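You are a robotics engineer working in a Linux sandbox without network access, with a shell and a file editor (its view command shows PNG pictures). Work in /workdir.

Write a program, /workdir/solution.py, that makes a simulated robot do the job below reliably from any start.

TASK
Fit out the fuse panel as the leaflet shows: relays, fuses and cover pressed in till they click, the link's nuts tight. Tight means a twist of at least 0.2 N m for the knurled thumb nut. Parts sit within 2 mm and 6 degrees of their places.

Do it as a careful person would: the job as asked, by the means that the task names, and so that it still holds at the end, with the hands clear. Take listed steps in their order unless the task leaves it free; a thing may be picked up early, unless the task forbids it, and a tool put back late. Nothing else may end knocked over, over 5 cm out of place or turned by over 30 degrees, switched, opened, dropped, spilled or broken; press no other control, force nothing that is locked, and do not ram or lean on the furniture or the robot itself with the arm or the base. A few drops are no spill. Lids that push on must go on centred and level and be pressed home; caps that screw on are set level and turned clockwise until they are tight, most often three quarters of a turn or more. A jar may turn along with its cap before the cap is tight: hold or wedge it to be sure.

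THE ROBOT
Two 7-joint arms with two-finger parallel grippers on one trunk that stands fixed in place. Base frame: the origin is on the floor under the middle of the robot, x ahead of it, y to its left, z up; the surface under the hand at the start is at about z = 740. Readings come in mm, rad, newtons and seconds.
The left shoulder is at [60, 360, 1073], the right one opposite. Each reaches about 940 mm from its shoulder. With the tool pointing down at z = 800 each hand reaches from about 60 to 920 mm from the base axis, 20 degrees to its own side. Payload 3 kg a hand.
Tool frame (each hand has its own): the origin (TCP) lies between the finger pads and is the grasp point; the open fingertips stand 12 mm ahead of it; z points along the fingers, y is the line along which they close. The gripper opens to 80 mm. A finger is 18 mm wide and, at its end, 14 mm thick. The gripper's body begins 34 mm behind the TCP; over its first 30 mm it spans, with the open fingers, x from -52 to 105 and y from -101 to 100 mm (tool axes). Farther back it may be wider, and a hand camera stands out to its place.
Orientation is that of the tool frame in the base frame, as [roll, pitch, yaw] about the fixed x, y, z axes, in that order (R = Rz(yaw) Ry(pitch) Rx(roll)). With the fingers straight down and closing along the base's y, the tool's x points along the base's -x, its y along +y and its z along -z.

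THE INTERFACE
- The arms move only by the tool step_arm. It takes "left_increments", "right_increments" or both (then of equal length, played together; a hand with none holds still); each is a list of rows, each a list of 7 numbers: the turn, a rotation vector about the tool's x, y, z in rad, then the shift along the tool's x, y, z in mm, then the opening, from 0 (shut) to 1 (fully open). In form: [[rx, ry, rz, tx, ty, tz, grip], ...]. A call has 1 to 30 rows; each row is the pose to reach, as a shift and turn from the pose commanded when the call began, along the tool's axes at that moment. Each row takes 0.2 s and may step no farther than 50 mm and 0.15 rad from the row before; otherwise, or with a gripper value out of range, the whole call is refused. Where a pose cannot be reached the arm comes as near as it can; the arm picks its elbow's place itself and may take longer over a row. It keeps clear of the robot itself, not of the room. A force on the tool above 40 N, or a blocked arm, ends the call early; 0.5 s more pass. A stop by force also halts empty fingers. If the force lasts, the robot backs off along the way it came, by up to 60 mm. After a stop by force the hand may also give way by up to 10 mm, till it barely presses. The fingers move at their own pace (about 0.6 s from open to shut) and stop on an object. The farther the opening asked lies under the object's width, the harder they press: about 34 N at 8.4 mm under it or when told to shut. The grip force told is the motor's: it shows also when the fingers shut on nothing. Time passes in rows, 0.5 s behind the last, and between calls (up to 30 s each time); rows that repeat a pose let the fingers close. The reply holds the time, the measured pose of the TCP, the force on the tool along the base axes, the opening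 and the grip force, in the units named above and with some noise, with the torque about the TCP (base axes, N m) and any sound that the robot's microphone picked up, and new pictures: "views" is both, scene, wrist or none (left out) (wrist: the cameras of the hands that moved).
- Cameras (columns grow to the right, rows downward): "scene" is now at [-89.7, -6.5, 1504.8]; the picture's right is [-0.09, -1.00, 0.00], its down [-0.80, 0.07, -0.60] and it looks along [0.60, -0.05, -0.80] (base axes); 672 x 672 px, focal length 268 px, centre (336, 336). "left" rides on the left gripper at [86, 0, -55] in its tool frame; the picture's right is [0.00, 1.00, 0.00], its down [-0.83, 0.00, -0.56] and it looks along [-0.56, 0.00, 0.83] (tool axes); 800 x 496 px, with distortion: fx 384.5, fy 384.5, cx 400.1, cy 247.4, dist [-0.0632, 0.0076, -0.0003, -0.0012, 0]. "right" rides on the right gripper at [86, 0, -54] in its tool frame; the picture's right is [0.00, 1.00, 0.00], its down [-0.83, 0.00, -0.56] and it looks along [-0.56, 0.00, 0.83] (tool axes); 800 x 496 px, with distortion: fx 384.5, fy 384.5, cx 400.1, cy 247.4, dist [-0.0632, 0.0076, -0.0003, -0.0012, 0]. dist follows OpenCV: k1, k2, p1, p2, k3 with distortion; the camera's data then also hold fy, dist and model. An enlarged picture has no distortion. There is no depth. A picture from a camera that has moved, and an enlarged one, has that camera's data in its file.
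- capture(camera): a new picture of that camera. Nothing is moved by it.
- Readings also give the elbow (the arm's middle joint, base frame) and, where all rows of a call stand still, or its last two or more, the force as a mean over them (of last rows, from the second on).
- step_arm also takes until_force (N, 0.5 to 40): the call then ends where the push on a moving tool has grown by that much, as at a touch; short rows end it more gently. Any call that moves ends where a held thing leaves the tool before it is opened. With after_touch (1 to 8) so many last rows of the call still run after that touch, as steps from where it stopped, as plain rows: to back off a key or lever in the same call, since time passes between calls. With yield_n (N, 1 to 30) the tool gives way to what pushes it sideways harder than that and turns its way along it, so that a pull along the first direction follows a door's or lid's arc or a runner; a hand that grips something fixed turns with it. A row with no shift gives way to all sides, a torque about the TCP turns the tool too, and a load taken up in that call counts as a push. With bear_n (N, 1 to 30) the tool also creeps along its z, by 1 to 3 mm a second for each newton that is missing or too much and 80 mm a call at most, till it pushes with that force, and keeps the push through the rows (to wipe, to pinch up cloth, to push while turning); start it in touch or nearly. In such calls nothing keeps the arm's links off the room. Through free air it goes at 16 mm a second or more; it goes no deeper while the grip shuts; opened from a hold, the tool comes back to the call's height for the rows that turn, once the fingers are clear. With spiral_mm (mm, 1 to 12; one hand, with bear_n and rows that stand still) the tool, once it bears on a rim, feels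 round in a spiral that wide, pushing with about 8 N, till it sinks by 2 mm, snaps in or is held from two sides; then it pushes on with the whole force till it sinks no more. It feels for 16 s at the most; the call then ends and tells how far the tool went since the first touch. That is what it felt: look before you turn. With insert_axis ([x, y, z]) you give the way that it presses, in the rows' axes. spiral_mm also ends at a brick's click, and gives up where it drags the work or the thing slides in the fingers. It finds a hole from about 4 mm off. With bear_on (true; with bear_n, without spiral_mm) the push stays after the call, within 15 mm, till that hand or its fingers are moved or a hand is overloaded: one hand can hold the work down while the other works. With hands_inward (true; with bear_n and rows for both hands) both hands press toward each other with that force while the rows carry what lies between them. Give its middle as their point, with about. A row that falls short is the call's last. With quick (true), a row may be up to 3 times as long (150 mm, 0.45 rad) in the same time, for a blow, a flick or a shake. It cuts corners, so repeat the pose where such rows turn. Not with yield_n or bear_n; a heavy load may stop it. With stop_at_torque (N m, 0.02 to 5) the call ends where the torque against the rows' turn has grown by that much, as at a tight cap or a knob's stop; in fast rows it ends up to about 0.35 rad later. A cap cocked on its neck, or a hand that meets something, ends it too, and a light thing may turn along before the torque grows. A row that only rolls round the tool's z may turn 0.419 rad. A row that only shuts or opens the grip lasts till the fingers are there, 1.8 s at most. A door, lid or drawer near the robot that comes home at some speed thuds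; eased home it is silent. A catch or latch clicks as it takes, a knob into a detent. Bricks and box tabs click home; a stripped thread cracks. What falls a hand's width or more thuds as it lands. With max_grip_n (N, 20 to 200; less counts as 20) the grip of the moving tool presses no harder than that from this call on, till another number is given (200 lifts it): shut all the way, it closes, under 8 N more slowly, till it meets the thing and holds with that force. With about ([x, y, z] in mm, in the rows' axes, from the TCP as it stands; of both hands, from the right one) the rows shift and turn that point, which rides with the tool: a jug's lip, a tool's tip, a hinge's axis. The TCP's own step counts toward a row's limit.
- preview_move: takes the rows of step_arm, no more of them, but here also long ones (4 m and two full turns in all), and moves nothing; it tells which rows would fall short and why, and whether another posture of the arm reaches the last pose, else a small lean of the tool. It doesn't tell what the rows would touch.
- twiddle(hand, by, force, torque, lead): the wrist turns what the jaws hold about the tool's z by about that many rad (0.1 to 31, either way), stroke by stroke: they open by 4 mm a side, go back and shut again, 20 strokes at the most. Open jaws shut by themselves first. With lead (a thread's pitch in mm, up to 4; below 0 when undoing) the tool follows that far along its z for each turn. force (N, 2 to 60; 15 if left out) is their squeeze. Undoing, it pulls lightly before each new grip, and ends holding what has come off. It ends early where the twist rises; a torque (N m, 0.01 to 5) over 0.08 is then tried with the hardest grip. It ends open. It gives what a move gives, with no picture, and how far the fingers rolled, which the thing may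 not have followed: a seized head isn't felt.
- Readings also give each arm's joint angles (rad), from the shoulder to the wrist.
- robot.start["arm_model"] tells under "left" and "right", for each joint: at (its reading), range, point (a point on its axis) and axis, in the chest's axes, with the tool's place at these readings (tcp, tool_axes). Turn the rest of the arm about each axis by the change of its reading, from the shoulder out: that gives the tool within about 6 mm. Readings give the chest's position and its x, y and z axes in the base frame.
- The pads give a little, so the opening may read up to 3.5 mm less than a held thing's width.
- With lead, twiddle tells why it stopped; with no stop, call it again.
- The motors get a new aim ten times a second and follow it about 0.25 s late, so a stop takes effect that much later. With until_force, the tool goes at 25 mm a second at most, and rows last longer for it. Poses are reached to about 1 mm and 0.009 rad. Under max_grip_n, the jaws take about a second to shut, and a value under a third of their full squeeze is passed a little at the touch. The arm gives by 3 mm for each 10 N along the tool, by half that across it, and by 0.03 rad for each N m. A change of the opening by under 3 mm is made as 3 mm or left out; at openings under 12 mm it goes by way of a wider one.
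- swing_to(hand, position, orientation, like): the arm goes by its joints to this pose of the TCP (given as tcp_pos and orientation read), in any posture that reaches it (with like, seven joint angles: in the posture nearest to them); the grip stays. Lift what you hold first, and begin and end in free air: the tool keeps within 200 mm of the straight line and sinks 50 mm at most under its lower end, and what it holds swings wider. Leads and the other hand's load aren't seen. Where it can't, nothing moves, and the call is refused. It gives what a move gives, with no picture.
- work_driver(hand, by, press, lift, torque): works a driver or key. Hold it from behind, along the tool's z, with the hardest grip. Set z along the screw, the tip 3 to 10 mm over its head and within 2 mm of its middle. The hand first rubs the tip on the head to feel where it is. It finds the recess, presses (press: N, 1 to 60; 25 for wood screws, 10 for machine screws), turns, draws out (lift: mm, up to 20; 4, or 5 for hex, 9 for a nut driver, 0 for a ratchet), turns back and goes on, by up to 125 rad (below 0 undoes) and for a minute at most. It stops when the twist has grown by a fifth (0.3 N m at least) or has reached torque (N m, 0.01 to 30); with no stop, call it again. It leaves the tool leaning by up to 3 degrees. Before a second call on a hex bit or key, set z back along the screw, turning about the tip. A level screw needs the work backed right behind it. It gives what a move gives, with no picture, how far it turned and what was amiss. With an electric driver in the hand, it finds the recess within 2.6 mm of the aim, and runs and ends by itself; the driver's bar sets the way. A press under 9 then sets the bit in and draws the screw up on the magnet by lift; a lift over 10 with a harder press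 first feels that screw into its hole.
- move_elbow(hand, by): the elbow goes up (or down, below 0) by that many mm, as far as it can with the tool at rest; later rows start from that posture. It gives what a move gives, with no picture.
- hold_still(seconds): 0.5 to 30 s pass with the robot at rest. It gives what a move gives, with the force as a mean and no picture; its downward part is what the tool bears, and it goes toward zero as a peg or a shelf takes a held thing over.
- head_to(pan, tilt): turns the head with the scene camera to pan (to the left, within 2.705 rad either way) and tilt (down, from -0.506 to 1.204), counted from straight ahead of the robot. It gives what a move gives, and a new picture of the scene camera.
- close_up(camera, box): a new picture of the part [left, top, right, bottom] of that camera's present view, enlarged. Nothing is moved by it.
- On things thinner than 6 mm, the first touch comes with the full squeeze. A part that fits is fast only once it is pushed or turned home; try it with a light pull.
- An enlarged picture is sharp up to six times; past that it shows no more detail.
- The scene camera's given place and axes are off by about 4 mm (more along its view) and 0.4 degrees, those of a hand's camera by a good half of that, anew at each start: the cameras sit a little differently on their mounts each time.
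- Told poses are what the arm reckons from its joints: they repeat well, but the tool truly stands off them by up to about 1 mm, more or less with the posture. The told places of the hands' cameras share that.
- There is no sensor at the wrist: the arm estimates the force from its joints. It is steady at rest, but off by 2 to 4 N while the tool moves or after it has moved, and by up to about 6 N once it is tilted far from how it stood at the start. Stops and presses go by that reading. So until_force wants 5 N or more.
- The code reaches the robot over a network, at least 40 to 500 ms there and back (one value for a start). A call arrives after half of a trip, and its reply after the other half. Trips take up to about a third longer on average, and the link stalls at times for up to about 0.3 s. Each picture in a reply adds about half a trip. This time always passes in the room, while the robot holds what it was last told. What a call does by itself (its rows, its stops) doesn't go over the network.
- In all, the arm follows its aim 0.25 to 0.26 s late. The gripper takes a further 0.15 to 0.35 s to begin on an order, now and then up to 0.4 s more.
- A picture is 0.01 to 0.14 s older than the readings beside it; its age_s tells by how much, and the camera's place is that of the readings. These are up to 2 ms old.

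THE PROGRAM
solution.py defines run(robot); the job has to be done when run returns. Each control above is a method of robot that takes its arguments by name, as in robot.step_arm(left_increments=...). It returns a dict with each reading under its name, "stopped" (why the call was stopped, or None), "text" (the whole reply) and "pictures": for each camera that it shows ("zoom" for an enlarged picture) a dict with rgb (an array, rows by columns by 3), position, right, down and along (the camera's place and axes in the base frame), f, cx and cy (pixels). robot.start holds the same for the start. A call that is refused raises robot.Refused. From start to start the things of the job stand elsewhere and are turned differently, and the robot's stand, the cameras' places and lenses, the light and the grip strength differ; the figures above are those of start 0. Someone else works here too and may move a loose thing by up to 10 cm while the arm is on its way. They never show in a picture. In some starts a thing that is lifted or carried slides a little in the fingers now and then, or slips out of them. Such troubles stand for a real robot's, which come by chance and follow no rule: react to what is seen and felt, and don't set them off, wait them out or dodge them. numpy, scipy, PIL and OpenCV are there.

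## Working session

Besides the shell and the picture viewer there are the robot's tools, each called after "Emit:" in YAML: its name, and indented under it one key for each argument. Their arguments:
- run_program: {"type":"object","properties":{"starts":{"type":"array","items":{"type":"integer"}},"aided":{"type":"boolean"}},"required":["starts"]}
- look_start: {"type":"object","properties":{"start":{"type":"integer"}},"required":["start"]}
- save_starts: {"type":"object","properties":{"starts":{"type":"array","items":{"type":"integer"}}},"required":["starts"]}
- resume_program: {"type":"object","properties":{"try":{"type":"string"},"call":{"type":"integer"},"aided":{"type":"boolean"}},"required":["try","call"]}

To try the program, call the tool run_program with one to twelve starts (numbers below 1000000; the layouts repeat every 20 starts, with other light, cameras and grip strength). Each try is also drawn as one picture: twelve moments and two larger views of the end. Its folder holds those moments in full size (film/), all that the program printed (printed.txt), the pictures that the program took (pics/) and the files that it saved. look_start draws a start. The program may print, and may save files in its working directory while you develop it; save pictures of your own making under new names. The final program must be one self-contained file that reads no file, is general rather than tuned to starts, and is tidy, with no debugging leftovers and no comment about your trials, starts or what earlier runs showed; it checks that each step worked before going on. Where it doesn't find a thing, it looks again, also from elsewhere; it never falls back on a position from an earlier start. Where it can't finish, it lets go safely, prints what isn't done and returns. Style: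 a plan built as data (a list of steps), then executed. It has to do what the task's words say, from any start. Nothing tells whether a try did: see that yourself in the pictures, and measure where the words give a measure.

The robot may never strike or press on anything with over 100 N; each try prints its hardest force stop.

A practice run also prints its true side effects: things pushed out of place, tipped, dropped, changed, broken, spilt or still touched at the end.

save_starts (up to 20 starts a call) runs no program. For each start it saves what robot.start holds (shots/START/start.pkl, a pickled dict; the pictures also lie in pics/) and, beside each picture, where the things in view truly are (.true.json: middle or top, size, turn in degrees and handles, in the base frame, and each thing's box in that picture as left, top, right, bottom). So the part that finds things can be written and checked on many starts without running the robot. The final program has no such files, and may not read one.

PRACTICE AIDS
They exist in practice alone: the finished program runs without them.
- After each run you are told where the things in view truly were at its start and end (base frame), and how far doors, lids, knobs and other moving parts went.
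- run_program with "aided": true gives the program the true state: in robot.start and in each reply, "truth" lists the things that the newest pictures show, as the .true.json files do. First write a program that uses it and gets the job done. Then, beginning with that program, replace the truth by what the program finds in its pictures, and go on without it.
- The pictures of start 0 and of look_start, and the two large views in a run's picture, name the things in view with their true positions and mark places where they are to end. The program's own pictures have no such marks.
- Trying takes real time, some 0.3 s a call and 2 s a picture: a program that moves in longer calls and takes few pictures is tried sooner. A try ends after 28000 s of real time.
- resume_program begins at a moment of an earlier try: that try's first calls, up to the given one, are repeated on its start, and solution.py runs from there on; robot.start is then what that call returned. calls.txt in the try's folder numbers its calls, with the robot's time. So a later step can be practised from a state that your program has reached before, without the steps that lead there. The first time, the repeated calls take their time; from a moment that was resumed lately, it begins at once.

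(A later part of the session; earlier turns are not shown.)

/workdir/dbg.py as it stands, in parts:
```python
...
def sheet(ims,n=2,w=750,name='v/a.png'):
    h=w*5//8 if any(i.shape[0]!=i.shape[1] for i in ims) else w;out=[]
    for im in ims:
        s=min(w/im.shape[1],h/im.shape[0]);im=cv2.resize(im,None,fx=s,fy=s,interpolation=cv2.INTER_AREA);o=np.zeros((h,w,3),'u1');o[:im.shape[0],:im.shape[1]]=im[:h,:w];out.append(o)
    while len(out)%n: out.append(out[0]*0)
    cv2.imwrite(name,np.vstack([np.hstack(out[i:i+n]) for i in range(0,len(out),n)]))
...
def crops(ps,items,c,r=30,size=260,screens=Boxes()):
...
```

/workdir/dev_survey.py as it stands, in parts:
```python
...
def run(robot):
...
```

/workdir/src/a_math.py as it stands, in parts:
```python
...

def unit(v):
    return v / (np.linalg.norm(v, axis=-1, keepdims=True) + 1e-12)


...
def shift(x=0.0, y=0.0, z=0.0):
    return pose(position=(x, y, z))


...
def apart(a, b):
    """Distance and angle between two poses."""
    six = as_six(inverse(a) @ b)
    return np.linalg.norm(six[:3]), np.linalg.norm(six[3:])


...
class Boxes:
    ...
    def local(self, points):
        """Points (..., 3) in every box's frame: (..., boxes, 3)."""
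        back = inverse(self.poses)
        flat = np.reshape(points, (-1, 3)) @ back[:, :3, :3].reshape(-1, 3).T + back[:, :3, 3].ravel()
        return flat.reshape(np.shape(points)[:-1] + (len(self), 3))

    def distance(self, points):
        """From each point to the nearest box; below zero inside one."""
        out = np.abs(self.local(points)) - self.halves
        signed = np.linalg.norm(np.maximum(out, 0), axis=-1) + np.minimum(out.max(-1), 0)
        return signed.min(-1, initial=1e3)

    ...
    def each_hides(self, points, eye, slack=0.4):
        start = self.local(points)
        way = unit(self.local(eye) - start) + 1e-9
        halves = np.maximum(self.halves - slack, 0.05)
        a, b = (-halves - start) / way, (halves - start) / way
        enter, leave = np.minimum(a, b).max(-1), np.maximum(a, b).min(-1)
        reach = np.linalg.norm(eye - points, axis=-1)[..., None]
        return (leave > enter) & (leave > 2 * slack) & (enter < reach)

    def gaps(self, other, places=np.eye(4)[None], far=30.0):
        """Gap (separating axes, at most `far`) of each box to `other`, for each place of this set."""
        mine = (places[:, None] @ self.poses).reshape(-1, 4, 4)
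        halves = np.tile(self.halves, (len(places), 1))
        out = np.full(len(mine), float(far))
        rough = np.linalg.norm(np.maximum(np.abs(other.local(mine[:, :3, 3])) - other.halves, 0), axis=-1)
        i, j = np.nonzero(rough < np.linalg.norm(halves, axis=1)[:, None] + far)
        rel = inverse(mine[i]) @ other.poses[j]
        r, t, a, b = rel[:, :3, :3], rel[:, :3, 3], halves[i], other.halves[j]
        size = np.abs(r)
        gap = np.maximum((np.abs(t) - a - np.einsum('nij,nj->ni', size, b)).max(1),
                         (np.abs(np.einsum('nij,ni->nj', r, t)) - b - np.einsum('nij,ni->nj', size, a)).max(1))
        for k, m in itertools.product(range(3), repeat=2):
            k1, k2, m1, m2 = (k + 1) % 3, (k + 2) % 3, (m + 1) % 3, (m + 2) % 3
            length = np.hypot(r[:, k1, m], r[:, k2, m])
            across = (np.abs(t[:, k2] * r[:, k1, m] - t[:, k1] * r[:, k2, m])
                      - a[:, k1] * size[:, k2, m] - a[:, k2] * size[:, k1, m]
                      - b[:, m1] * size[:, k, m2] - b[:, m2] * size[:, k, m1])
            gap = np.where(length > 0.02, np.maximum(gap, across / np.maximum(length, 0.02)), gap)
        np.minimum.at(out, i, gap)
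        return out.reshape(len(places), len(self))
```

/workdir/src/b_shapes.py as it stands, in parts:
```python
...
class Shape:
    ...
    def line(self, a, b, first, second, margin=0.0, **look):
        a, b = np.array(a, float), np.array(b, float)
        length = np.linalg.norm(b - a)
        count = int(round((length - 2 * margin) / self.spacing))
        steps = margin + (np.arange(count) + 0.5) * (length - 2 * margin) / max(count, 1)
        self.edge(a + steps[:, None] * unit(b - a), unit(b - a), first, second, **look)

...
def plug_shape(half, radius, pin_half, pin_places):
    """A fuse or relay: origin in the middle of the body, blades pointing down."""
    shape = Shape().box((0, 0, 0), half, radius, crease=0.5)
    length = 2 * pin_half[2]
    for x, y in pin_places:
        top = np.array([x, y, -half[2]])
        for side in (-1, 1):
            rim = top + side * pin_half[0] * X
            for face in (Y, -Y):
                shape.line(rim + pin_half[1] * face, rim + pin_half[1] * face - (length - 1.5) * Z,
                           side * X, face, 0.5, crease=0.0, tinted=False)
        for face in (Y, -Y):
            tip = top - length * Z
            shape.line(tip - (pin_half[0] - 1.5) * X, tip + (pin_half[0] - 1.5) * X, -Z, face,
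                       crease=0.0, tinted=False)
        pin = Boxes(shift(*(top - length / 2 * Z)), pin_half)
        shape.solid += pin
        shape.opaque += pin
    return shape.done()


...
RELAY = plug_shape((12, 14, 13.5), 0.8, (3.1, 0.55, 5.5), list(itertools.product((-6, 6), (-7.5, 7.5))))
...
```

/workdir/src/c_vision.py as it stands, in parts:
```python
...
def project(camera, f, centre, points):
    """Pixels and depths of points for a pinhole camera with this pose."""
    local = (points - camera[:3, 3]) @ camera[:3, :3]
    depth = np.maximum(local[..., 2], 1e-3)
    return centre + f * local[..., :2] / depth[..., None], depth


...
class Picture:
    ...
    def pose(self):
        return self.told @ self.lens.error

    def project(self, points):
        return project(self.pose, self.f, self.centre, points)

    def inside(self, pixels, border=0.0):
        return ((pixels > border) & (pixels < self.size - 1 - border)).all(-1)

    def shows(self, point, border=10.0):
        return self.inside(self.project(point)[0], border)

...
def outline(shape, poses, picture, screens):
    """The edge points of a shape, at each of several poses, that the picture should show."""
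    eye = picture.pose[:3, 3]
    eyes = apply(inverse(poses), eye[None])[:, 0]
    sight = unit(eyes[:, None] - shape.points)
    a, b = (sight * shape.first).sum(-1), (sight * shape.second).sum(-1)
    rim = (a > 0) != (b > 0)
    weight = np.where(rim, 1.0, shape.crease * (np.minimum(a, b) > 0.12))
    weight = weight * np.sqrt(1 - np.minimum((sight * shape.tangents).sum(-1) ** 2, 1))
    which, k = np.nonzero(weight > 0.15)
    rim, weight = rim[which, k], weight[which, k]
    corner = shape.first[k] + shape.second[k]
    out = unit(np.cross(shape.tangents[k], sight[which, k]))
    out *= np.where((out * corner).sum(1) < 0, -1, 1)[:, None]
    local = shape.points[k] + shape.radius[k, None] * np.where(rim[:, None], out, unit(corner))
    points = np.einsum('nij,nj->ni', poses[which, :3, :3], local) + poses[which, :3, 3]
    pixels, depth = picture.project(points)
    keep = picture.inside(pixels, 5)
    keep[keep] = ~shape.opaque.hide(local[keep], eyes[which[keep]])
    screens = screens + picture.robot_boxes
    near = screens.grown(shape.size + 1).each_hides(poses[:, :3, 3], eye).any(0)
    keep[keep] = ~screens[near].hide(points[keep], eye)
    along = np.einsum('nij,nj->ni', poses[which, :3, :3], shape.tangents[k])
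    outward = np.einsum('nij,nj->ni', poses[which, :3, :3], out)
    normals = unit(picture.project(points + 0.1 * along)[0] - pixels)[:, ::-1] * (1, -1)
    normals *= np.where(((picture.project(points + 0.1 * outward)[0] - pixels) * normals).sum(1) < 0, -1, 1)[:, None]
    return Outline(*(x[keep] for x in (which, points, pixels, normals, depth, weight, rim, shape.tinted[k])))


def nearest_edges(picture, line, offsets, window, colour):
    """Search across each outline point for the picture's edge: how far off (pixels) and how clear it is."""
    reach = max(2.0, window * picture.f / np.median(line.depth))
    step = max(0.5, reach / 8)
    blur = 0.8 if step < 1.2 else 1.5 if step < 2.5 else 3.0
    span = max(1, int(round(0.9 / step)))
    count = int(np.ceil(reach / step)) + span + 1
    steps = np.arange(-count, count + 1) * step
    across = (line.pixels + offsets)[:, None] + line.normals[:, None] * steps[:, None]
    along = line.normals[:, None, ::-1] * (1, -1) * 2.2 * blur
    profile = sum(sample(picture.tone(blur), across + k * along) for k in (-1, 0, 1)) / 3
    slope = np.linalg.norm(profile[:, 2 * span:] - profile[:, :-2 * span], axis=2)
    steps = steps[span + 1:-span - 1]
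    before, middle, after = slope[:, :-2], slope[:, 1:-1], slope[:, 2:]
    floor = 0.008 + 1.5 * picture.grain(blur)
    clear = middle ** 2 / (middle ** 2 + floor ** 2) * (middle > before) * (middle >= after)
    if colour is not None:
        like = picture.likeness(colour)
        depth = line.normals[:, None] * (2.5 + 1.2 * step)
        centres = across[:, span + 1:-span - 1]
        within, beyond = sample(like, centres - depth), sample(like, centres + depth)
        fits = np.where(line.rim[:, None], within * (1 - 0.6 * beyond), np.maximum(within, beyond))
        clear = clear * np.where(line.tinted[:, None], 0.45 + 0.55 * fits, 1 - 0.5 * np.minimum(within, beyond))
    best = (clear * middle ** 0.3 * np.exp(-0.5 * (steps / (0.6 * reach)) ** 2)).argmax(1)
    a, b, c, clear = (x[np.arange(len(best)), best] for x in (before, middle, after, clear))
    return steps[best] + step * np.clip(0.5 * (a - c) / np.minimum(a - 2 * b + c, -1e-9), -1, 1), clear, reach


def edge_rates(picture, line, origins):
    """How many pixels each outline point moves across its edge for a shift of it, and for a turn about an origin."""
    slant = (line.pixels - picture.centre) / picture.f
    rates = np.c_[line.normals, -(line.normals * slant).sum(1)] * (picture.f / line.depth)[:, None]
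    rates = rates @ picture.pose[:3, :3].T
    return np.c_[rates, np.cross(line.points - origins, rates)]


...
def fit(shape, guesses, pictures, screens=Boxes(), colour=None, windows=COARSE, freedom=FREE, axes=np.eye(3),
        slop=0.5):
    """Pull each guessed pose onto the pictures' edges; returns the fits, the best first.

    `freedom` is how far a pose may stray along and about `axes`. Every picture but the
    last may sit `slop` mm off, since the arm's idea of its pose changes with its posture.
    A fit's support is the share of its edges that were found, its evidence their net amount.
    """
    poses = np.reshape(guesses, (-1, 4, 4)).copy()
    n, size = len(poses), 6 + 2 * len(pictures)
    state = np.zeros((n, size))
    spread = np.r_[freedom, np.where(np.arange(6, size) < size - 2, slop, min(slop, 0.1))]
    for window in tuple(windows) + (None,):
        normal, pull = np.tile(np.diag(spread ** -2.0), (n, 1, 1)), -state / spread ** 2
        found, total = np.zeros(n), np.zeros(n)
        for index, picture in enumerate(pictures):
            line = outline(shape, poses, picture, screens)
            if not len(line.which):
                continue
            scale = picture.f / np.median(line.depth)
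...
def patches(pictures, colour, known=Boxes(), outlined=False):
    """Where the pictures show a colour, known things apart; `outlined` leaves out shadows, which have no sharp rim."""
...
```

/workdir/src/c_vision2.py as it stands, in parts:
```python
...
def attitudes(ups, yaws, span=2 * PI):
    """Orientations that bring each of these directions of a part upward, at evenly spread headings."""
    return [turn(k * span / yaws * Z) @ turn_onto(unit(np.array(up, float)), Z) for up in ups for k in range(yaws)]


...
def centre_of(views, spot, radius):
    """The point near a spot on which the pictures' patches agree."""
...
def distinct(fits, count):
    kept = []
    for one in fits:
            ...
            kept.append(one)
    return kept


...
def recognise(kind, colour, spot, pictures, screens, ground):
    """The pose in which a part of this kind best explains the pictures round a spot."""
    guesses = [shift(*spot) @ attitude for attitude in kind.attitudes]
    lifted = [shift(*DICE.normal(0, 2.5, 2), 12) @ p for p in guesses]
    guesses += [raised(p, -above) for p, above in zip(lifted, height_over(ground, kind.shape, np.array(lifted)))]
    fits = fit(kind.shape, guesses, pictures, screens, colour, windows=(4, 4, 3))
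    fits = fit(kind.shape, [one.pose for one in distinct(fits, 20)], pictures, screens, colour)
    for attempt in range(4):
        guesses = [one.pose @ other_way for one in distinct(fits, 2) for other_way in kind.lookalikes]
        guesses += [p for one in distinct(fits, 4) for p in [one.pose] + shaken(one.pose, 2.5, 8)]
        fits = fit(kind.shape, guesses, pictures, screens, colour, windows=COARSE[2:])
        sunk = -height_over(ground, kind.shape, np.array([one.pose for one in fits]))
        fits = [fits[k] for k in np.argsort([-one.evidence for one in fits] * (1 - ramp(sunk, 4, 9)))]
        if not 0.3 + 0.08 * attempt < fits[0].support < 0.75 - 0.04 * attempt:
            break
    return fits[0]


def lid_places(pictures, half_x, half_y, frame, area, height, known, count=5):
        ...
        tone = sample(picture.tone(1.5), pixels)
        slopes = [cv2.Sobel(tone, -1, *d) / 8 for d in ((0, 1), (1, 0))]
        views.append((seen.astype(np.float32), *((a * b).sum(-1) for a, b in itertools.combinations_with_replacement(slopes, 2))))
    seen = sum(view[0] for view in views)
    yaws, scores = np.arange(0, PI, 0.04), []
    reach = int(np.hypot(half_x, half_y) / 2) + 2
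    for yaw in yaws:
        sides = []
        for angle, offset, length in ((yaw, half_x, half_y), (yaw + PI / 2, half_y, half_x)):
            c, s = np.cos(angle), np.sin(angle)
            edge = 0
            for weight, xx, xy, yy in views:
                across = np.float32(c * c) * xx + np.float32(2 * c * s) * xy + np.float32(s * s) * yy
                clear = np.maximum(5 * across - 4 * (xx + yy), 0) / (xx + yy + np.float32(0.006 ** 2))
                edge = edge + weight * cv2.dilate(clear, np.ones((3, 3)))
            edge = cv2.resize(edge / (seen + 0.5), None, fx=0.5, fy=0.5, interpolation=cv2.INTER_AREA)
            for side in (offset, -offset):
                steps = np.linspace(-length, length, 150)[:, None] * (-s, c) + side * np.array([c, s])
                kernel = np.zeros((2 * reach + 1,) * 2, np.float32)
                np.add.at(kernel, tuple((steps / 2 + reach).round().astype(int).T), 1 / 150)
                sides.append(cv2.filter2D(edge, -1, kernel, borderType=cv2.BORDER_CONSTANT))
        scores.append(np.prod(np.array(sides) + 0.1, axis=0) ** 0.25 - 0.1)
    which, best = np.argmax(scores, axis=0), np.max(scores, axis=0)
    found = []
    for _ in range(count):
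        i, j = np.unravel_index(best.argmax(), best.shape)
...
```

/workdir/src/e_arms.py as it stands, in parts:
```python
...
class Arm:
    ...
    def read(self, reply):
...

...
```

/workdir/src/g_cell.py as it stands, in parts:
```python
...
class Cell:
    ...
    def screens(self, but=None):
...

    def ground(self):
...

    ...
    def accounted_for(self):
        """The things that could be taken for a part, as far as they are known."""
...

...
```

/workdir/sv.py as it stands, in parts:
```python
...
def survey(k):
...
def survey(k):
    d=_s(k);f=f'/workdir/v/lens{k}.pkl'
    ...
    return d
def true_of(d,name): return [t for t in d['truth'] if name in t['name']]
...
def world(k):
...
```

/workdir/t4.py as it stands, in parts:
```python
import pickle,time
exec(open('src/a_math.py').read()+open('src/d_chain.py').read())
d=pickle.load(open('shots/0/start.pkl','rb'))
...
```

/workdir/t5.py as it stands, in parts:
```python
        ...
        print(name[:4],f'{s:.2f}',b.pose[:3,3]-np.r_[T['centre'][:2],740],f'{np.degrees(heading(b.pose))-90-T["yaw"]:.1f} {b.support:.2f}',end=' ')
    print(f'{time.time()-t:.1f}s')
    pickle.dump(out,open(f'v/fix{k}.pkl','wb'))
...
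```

View /workdir/v/a.png

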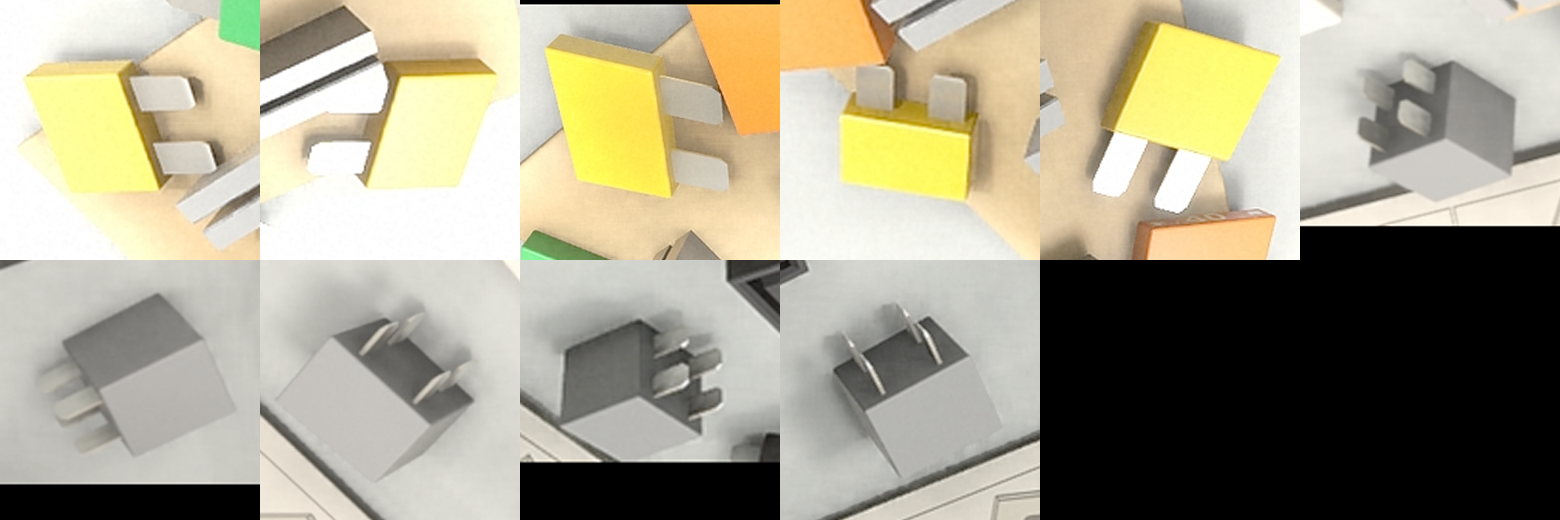

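```bash
cd /workdir && export OMP_NUM_THREADS=1 OPENBLAS_NUM_THREADS=1 && python - <<'E'
s=open('src/c_vision.py').read()
a=s.index("    'green'");b=s.index("}",a)
s=s[:a]+'''    'green': (130, 25, (0.08, 0.25, 8, 9), (0.15, 0.3, 8, 9)),
    'yellow': (53, 10, (0.25, 0.5, 8, 9), (0.25, 0.5, 8, 9)),
    'orange': (23, 7, (0.45, 0.65, 8, 9), (0.25, 0.5, 8, 9)),
    'red': (2, 9, (0.25, 0.45, 8, 9), (0.15, 0.3, 8, 9)),
    'blue': (220, 14, (0.15, 0.35, 8, 9), (0.1, 0.2, 8, 9)),
    'black': (0, 180, (-2, -1, 0.35, 0.5), (-2, -1, 0.36, 0.52)),
    'grey': (0, 180, (-2, -1, 0.12, 0.25), (0.15, 0.28, 0.88, 1.02)),
    'wood': (34, 8, (0.15, 0.3, 0.6, 0.7), (0.3, 0.5, 8, 9)),
'''+s[b:]
open('src/c_vision.py','w').write(s)
E
python - <<'E'
exec(open('sv.py').read())
d=survey(9);c=world(9);c.parts[2].pose=None
T=true_of(d,'grey')[0];cen=np.array(T['centre']);ps=[p for p in d['left']+d['mid'] if p.shows(cen)]
V=patches(ps,'grey',c.accounted_for(),True);spot=centre_of(V,cen,20);print(spot)
g=[shift(*(cen-1.3*Z))@a@shift(z=5.5) for a in attitudes([X,Y],24)]
b=fit(RELAY,g,ps,c.screens(),'grey')[0];print(b.support,b.evidence,b.pose[:3,2:].T)
for W in((4,4,3),(6,5,4,3),(8,6,5,4,3)):
  for off in(0,3,6):
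    n=0
    for rep in range(5):
        s=b.pose[:3,3]+unit(DICE.normal(size=3))*off;t=time.time()
        f=fit(RELAY,[shift(*s)@a for a in RELAY_KIND.attitudes],ps,c.screens(),'grey',windows=W)
        f=fit(RELAY,[x.pose for x in distinct(f,20)],ps,c.screens(),'grey');print(f'{f[0].support:.2f}',end=' ')
    print(W,off,f'{time.time()-t:.1f}')
import cProfile,pstats
cProfile.run("r=recognise(RELAY_KIND,'grey',spot,ps,c.screens(),c.ground())",'/tmp/p');print(r.support);pstats.Stats('/tmp/p').sort_stats('tottime').print_stats(8)
E
```

```text
[841.62  25.95 747.27]
0.5406798926541955 92.93279282459613 [[  0.99   0.11   0.01]
 [850.89  27.99 750.23]]
0.51 0.51 0.51 0.51 0.51 (4, 4, 3) 0 1.1
0.51 0.51 0.50 0.51 0.51 (4, 4, 3) 3 1.1
0.23 0.28 0.51 0.28 0.30 (4, 4, 3) 6 1.1
0.50 0.50 0.50 0.50 0.50 (6, 5, 4, 3) 0 1.4
0.51 0.51 0.50 0.51 0.50 (6, 5, 4, 3) 3 1.2
0.51 0.40 0.32 0.51 0.32 (6, 5, 4, 3) 6 1.3
0.51 0.51 0.51 0.51 0.51 (8, 6, 5, 4, 3) 0 1.4
0.50 0.51 0.50 0.50 0.50 (8, 6, 5, 4, 3) 3 1.4
0.48 0.40 0.44 0.51 0.50 (8, 6, 5, 4, 3) 6 1.4
0.2647838657347608
Fri Dec 25 18:17:01 2026    /tmp/p

         261271 function calls (260669 primitive calls) in 2.990 seconds

   Ordered by: internal time
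   List reduced from 203 to 8 due to restriction <8>

   ncalls  tottime  percall  cumtime  percall filename:lineno(function)
     4093    0.853    0.000    0.853    0.000 {method 'reduce' of 'numpy.ufunc' objects}
      100    0.484    0.005    1.317    0.013 <string>:503(nearest_edges)
      500    0.295    0.001    0.295    0.001 {remap}
      100    0.249    0.002    1.411    0.014 <string>:474(outline)
      400    0.209    0.001    0.510    0.001 <string>:513(<genexpr>)
      300    0.133    0.000    0.816    0.003 <string>:133(each_hides)
        3    0.104    0.035    2.964    0.988 <string>:545(fit)
      602    0.056    0.000    0.075    0.000 <string>:117(local)
```

```bash
cd /workdir && export OMP_NUM_THREADS=1 OPENBLAS_NUM_THREADS=1 && python - <<'E'
s=open('src/a_math.py').read()
s=s.replace('''def unit(v):
    return v / (np.linalg.norm(v, axis=-1, keepdims=True) + 1e-12)
''','''def dot(a, b):
    return np.einsum('...i,...i->...', a, b)


def length(v):
    return np.sqrt(dot(v, v))


def unit(v):
    return v / (length(v)[..., None] + 1e-12)


def largest(v):
    return np.maximum(np.maximum(v[..., 0], v[..., 1]), v[..., 2])
''')
s=s.replace("signed = np.linalg.norm(np.maximum(out, 0), axis=-1) + np.minimum(out.max(-1), 0)","signed = length(np.maximum(out, 0)) + np.minimum(largest(out), 0)")
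s=s.replace("enter, leave = np.minimum(a, b).max(-1), np.maximum(a, b).min(-1)","enter, leave = largest(np.minimum(a, b)), -largest(-np.maximum(a, b))")
s=s.replace("reach = np.linalg.norm(eye - points, axis=-1)[..., None]","reach = length(eye - points)[..., None]")
s=s.replace("rough = np.linalg.norm(np.maximum(np.abs(other.local(mine[:, :3, 3])) - other.halves, 0), axis=-1)","rough = length(np.maximum(np.abs(other.local(mine[:, :3, 3])) - other.halves, 0))")
s=s.replace("np.linalg.norm(halves, axis=1)[:, None] + far","length(halves)[:, None] + far")
s=s.replace('''np.maximum((np.abs(t) - a - np.einsum('nij,nj->ni', size, b)).max(1),
                         (np.abs(np.einsum('nij,ni->nj', r, t)) - b - np.einsum('nij,ni->nj', size, a)).max(1))''','''np.maximum(largest(np.abs(t) - a - np.einsum('nij,nj->ni', size, b)),
                         largest(np.abs(np.einsum('nij,ni->nj', r, t)) - b - np.einsum('nij,ni->nj', size, a)))''')
s=s.replace("            length = np.hypot(r[:, k1, m], r[:, k2, m])","            sine = np.hypot(r[:, k1, m], r[:, k2, m])").replace("np.where(length > 0.02, np.maximum(gap, across / np.maximum(length, 0.02)), gap)","np.where(sine > 0.02, np.maximum(gap, across / np.maximum(sine, 0.02)), gap)")
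s=s.replace("return np.linalg.norm(six[:3]), np.linalg.norm(six[3:])","return length(six[:3]), length(six[3:])")
open('src/a_math.py','w').write(s)
s=open('src/b_shapes.py').read()
s=s.replace('''        length = np.linalg.norm(b - a)
        count = int(round((length - 2 * margin) / self.spacing))
        steps = margin + (np.arange(count) + 0.5) * (length - 2 * margin) / max(count, 1)''','''        span = length(b - a) - 2 * margin
        count = int(round(span / self.spacing))
        steps = margin + (np.arange(count) + 0.5) * span / max(count, 1)''')
s=s.replace("    length = 2 * pin_half[2]","    long = 2 * pin_half[2]").replace("(length - 1.5)","(long - 1.5)").replace("top - length * Z","top - long * Z").replace("top - length / 2 * Z","top - long / 2 * Z")
open('src/b_shapes.py','w').write(s)
s=open('src/c_vision.py').read()
s=s.replace("a, b = (sight * shape.first).sum(-1), (sight * shape.second).sum(-1)","a, b = dot(sight, shape.first), dot(sight, shape.second)").replace("(sight * shape.tangents).sum(-1)","dot(sight, shape.tangents)").replace("(out * corner).sum(1)","dot(out, corner)")
s=s.replace("((picture.project(points + 0.1 * outward)[0] - pixels) * normals).sum(1)","dot(picture.project(points + 0.1 * outward)[0] - pixels, normals)")
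s=s.replace("slope = np.linalg.norm(profile[:, 2 * span:] - profile[:, :-2 * span], axis=2)","slope = length(profile[:, 2 * span:] - profile[:, :-2 * span])")
s=s.replace("return ((pixels > border) & (pixels < self.size - 1 - border)).all(-1)","within = (pixels > border) & (pixels < self.size - 1 - border)\n        return within[..., 0] & within[..., 1]")
s=s.replace("-(line.normals * slant).sum(1)","-dot(line.normals, slant)")
s=s.replace("spread = np.r_[freedom, np.where(np.arange(6, size) < size - 2, slop, min(slop, 0.1))]","spread = np.r_[freedom, [slop] * (size - 6)]")
s=s.replace('''Every picture but the
    last may sit `slop` mm off, since the arm's idea of its pose changes with its posture.''','''Every picture may sit
    `slop` mm off, since the arm's idea of its pose changes with its posture.''')
open('src/c_vision.py','w').write(s)
s=open('src/c_vision2.py').read()
s=s.replace("offset, length in","offset, half in").replace("np.linspace(-length, length, 150)","np.linspace(-half, half, 150)")
s=s.replace("windows=(4, 4, 3))","windows=(8, 6, 5, 4, 3))")
open('src/c_vision2.py','w').write(s)
E
python - <<'E'
exec(open('sv.py').read())
for k in(9,1,2,15):
  d=survey(k);c=world(k);c.parts[2].pose=None
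  T=true_of(d,'grey');cen=np.array(T[0]['centre']) if T else world(k).parts[2].pose[:3,3]
  for pics in(d['left']+d['mid'],d['left']):
    ps=[p for p in pics if p.shows(cen)]
    g=[shift(*(cen-1.3*Z))@a@shift(z=5.5) for a in attitudes([X,Y],24)]
    for slop in(.3,.5,1,2):
        b=fit(RELAY,g,ps,c.screens(),'grey',slop=slop)[0];print(f'{b.support:.2f}',b.pose[:3,3],end=' ')
    print(len(ps))
  if k==9: sheet(crops([p for p in d['left']+d['mid'] if p.shows(cen)],[(RELAY,b.pose)],cen,35,310),5,310)
E
```

```text
0.55 [851.46  27.64 750.25] 0.55 [851.4   27.61 750.36] 0.56 [851.29  27.53 750.6 ] 0.56 [851.17  27.3  751.04] 5
0.55 [851.83  27.26 749.88] 0.55 [851.74  27.28 750.08] 0.56 [851.65  27.25 750.48] 0.56 [851.79  26.88 750.84] 3
0.55 [794.86 110.82 750.21] 0.55 [794.75 110.88 750.41] 0.56 [794.58 111.01 750.86] 0.56 [794.68 111.17 751.3 ] 4
0.55 [794.86 110.82 750.21] 0.55 [794.75 110.88 750.41] 0.56 [794.58 111.01 750.86] 0.56 [794.68 111.17 751.3 ] 4
0.57 [696.24  25.86 750.77] 0.57 [696.23  25.87 750.74] 0.57 [696.21  25.98 750.7 ] 0.57 [696.12  26.28 750.57] 4
0.58 [695.75  26.39 751.38] 0.58 [695.8   26.25 751.25] 0.58 [695.89  26.01 751.01] 0.58 [695.99  25.83 750.84] 2
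0.63 [899.95 123.22 749.56] 0.63 [899.82 123.28 749.79] 0.63 [899.63 123.37 750.23] 0.64 [899.66 123.42 750.62] 4
0.63 [899.95 123.22 749.56] 0.63 [899.82 123.28 749.79] 0.63 [899.63 123.37 750.23] 0.64 [899.66 123.42 750.62] 4
```

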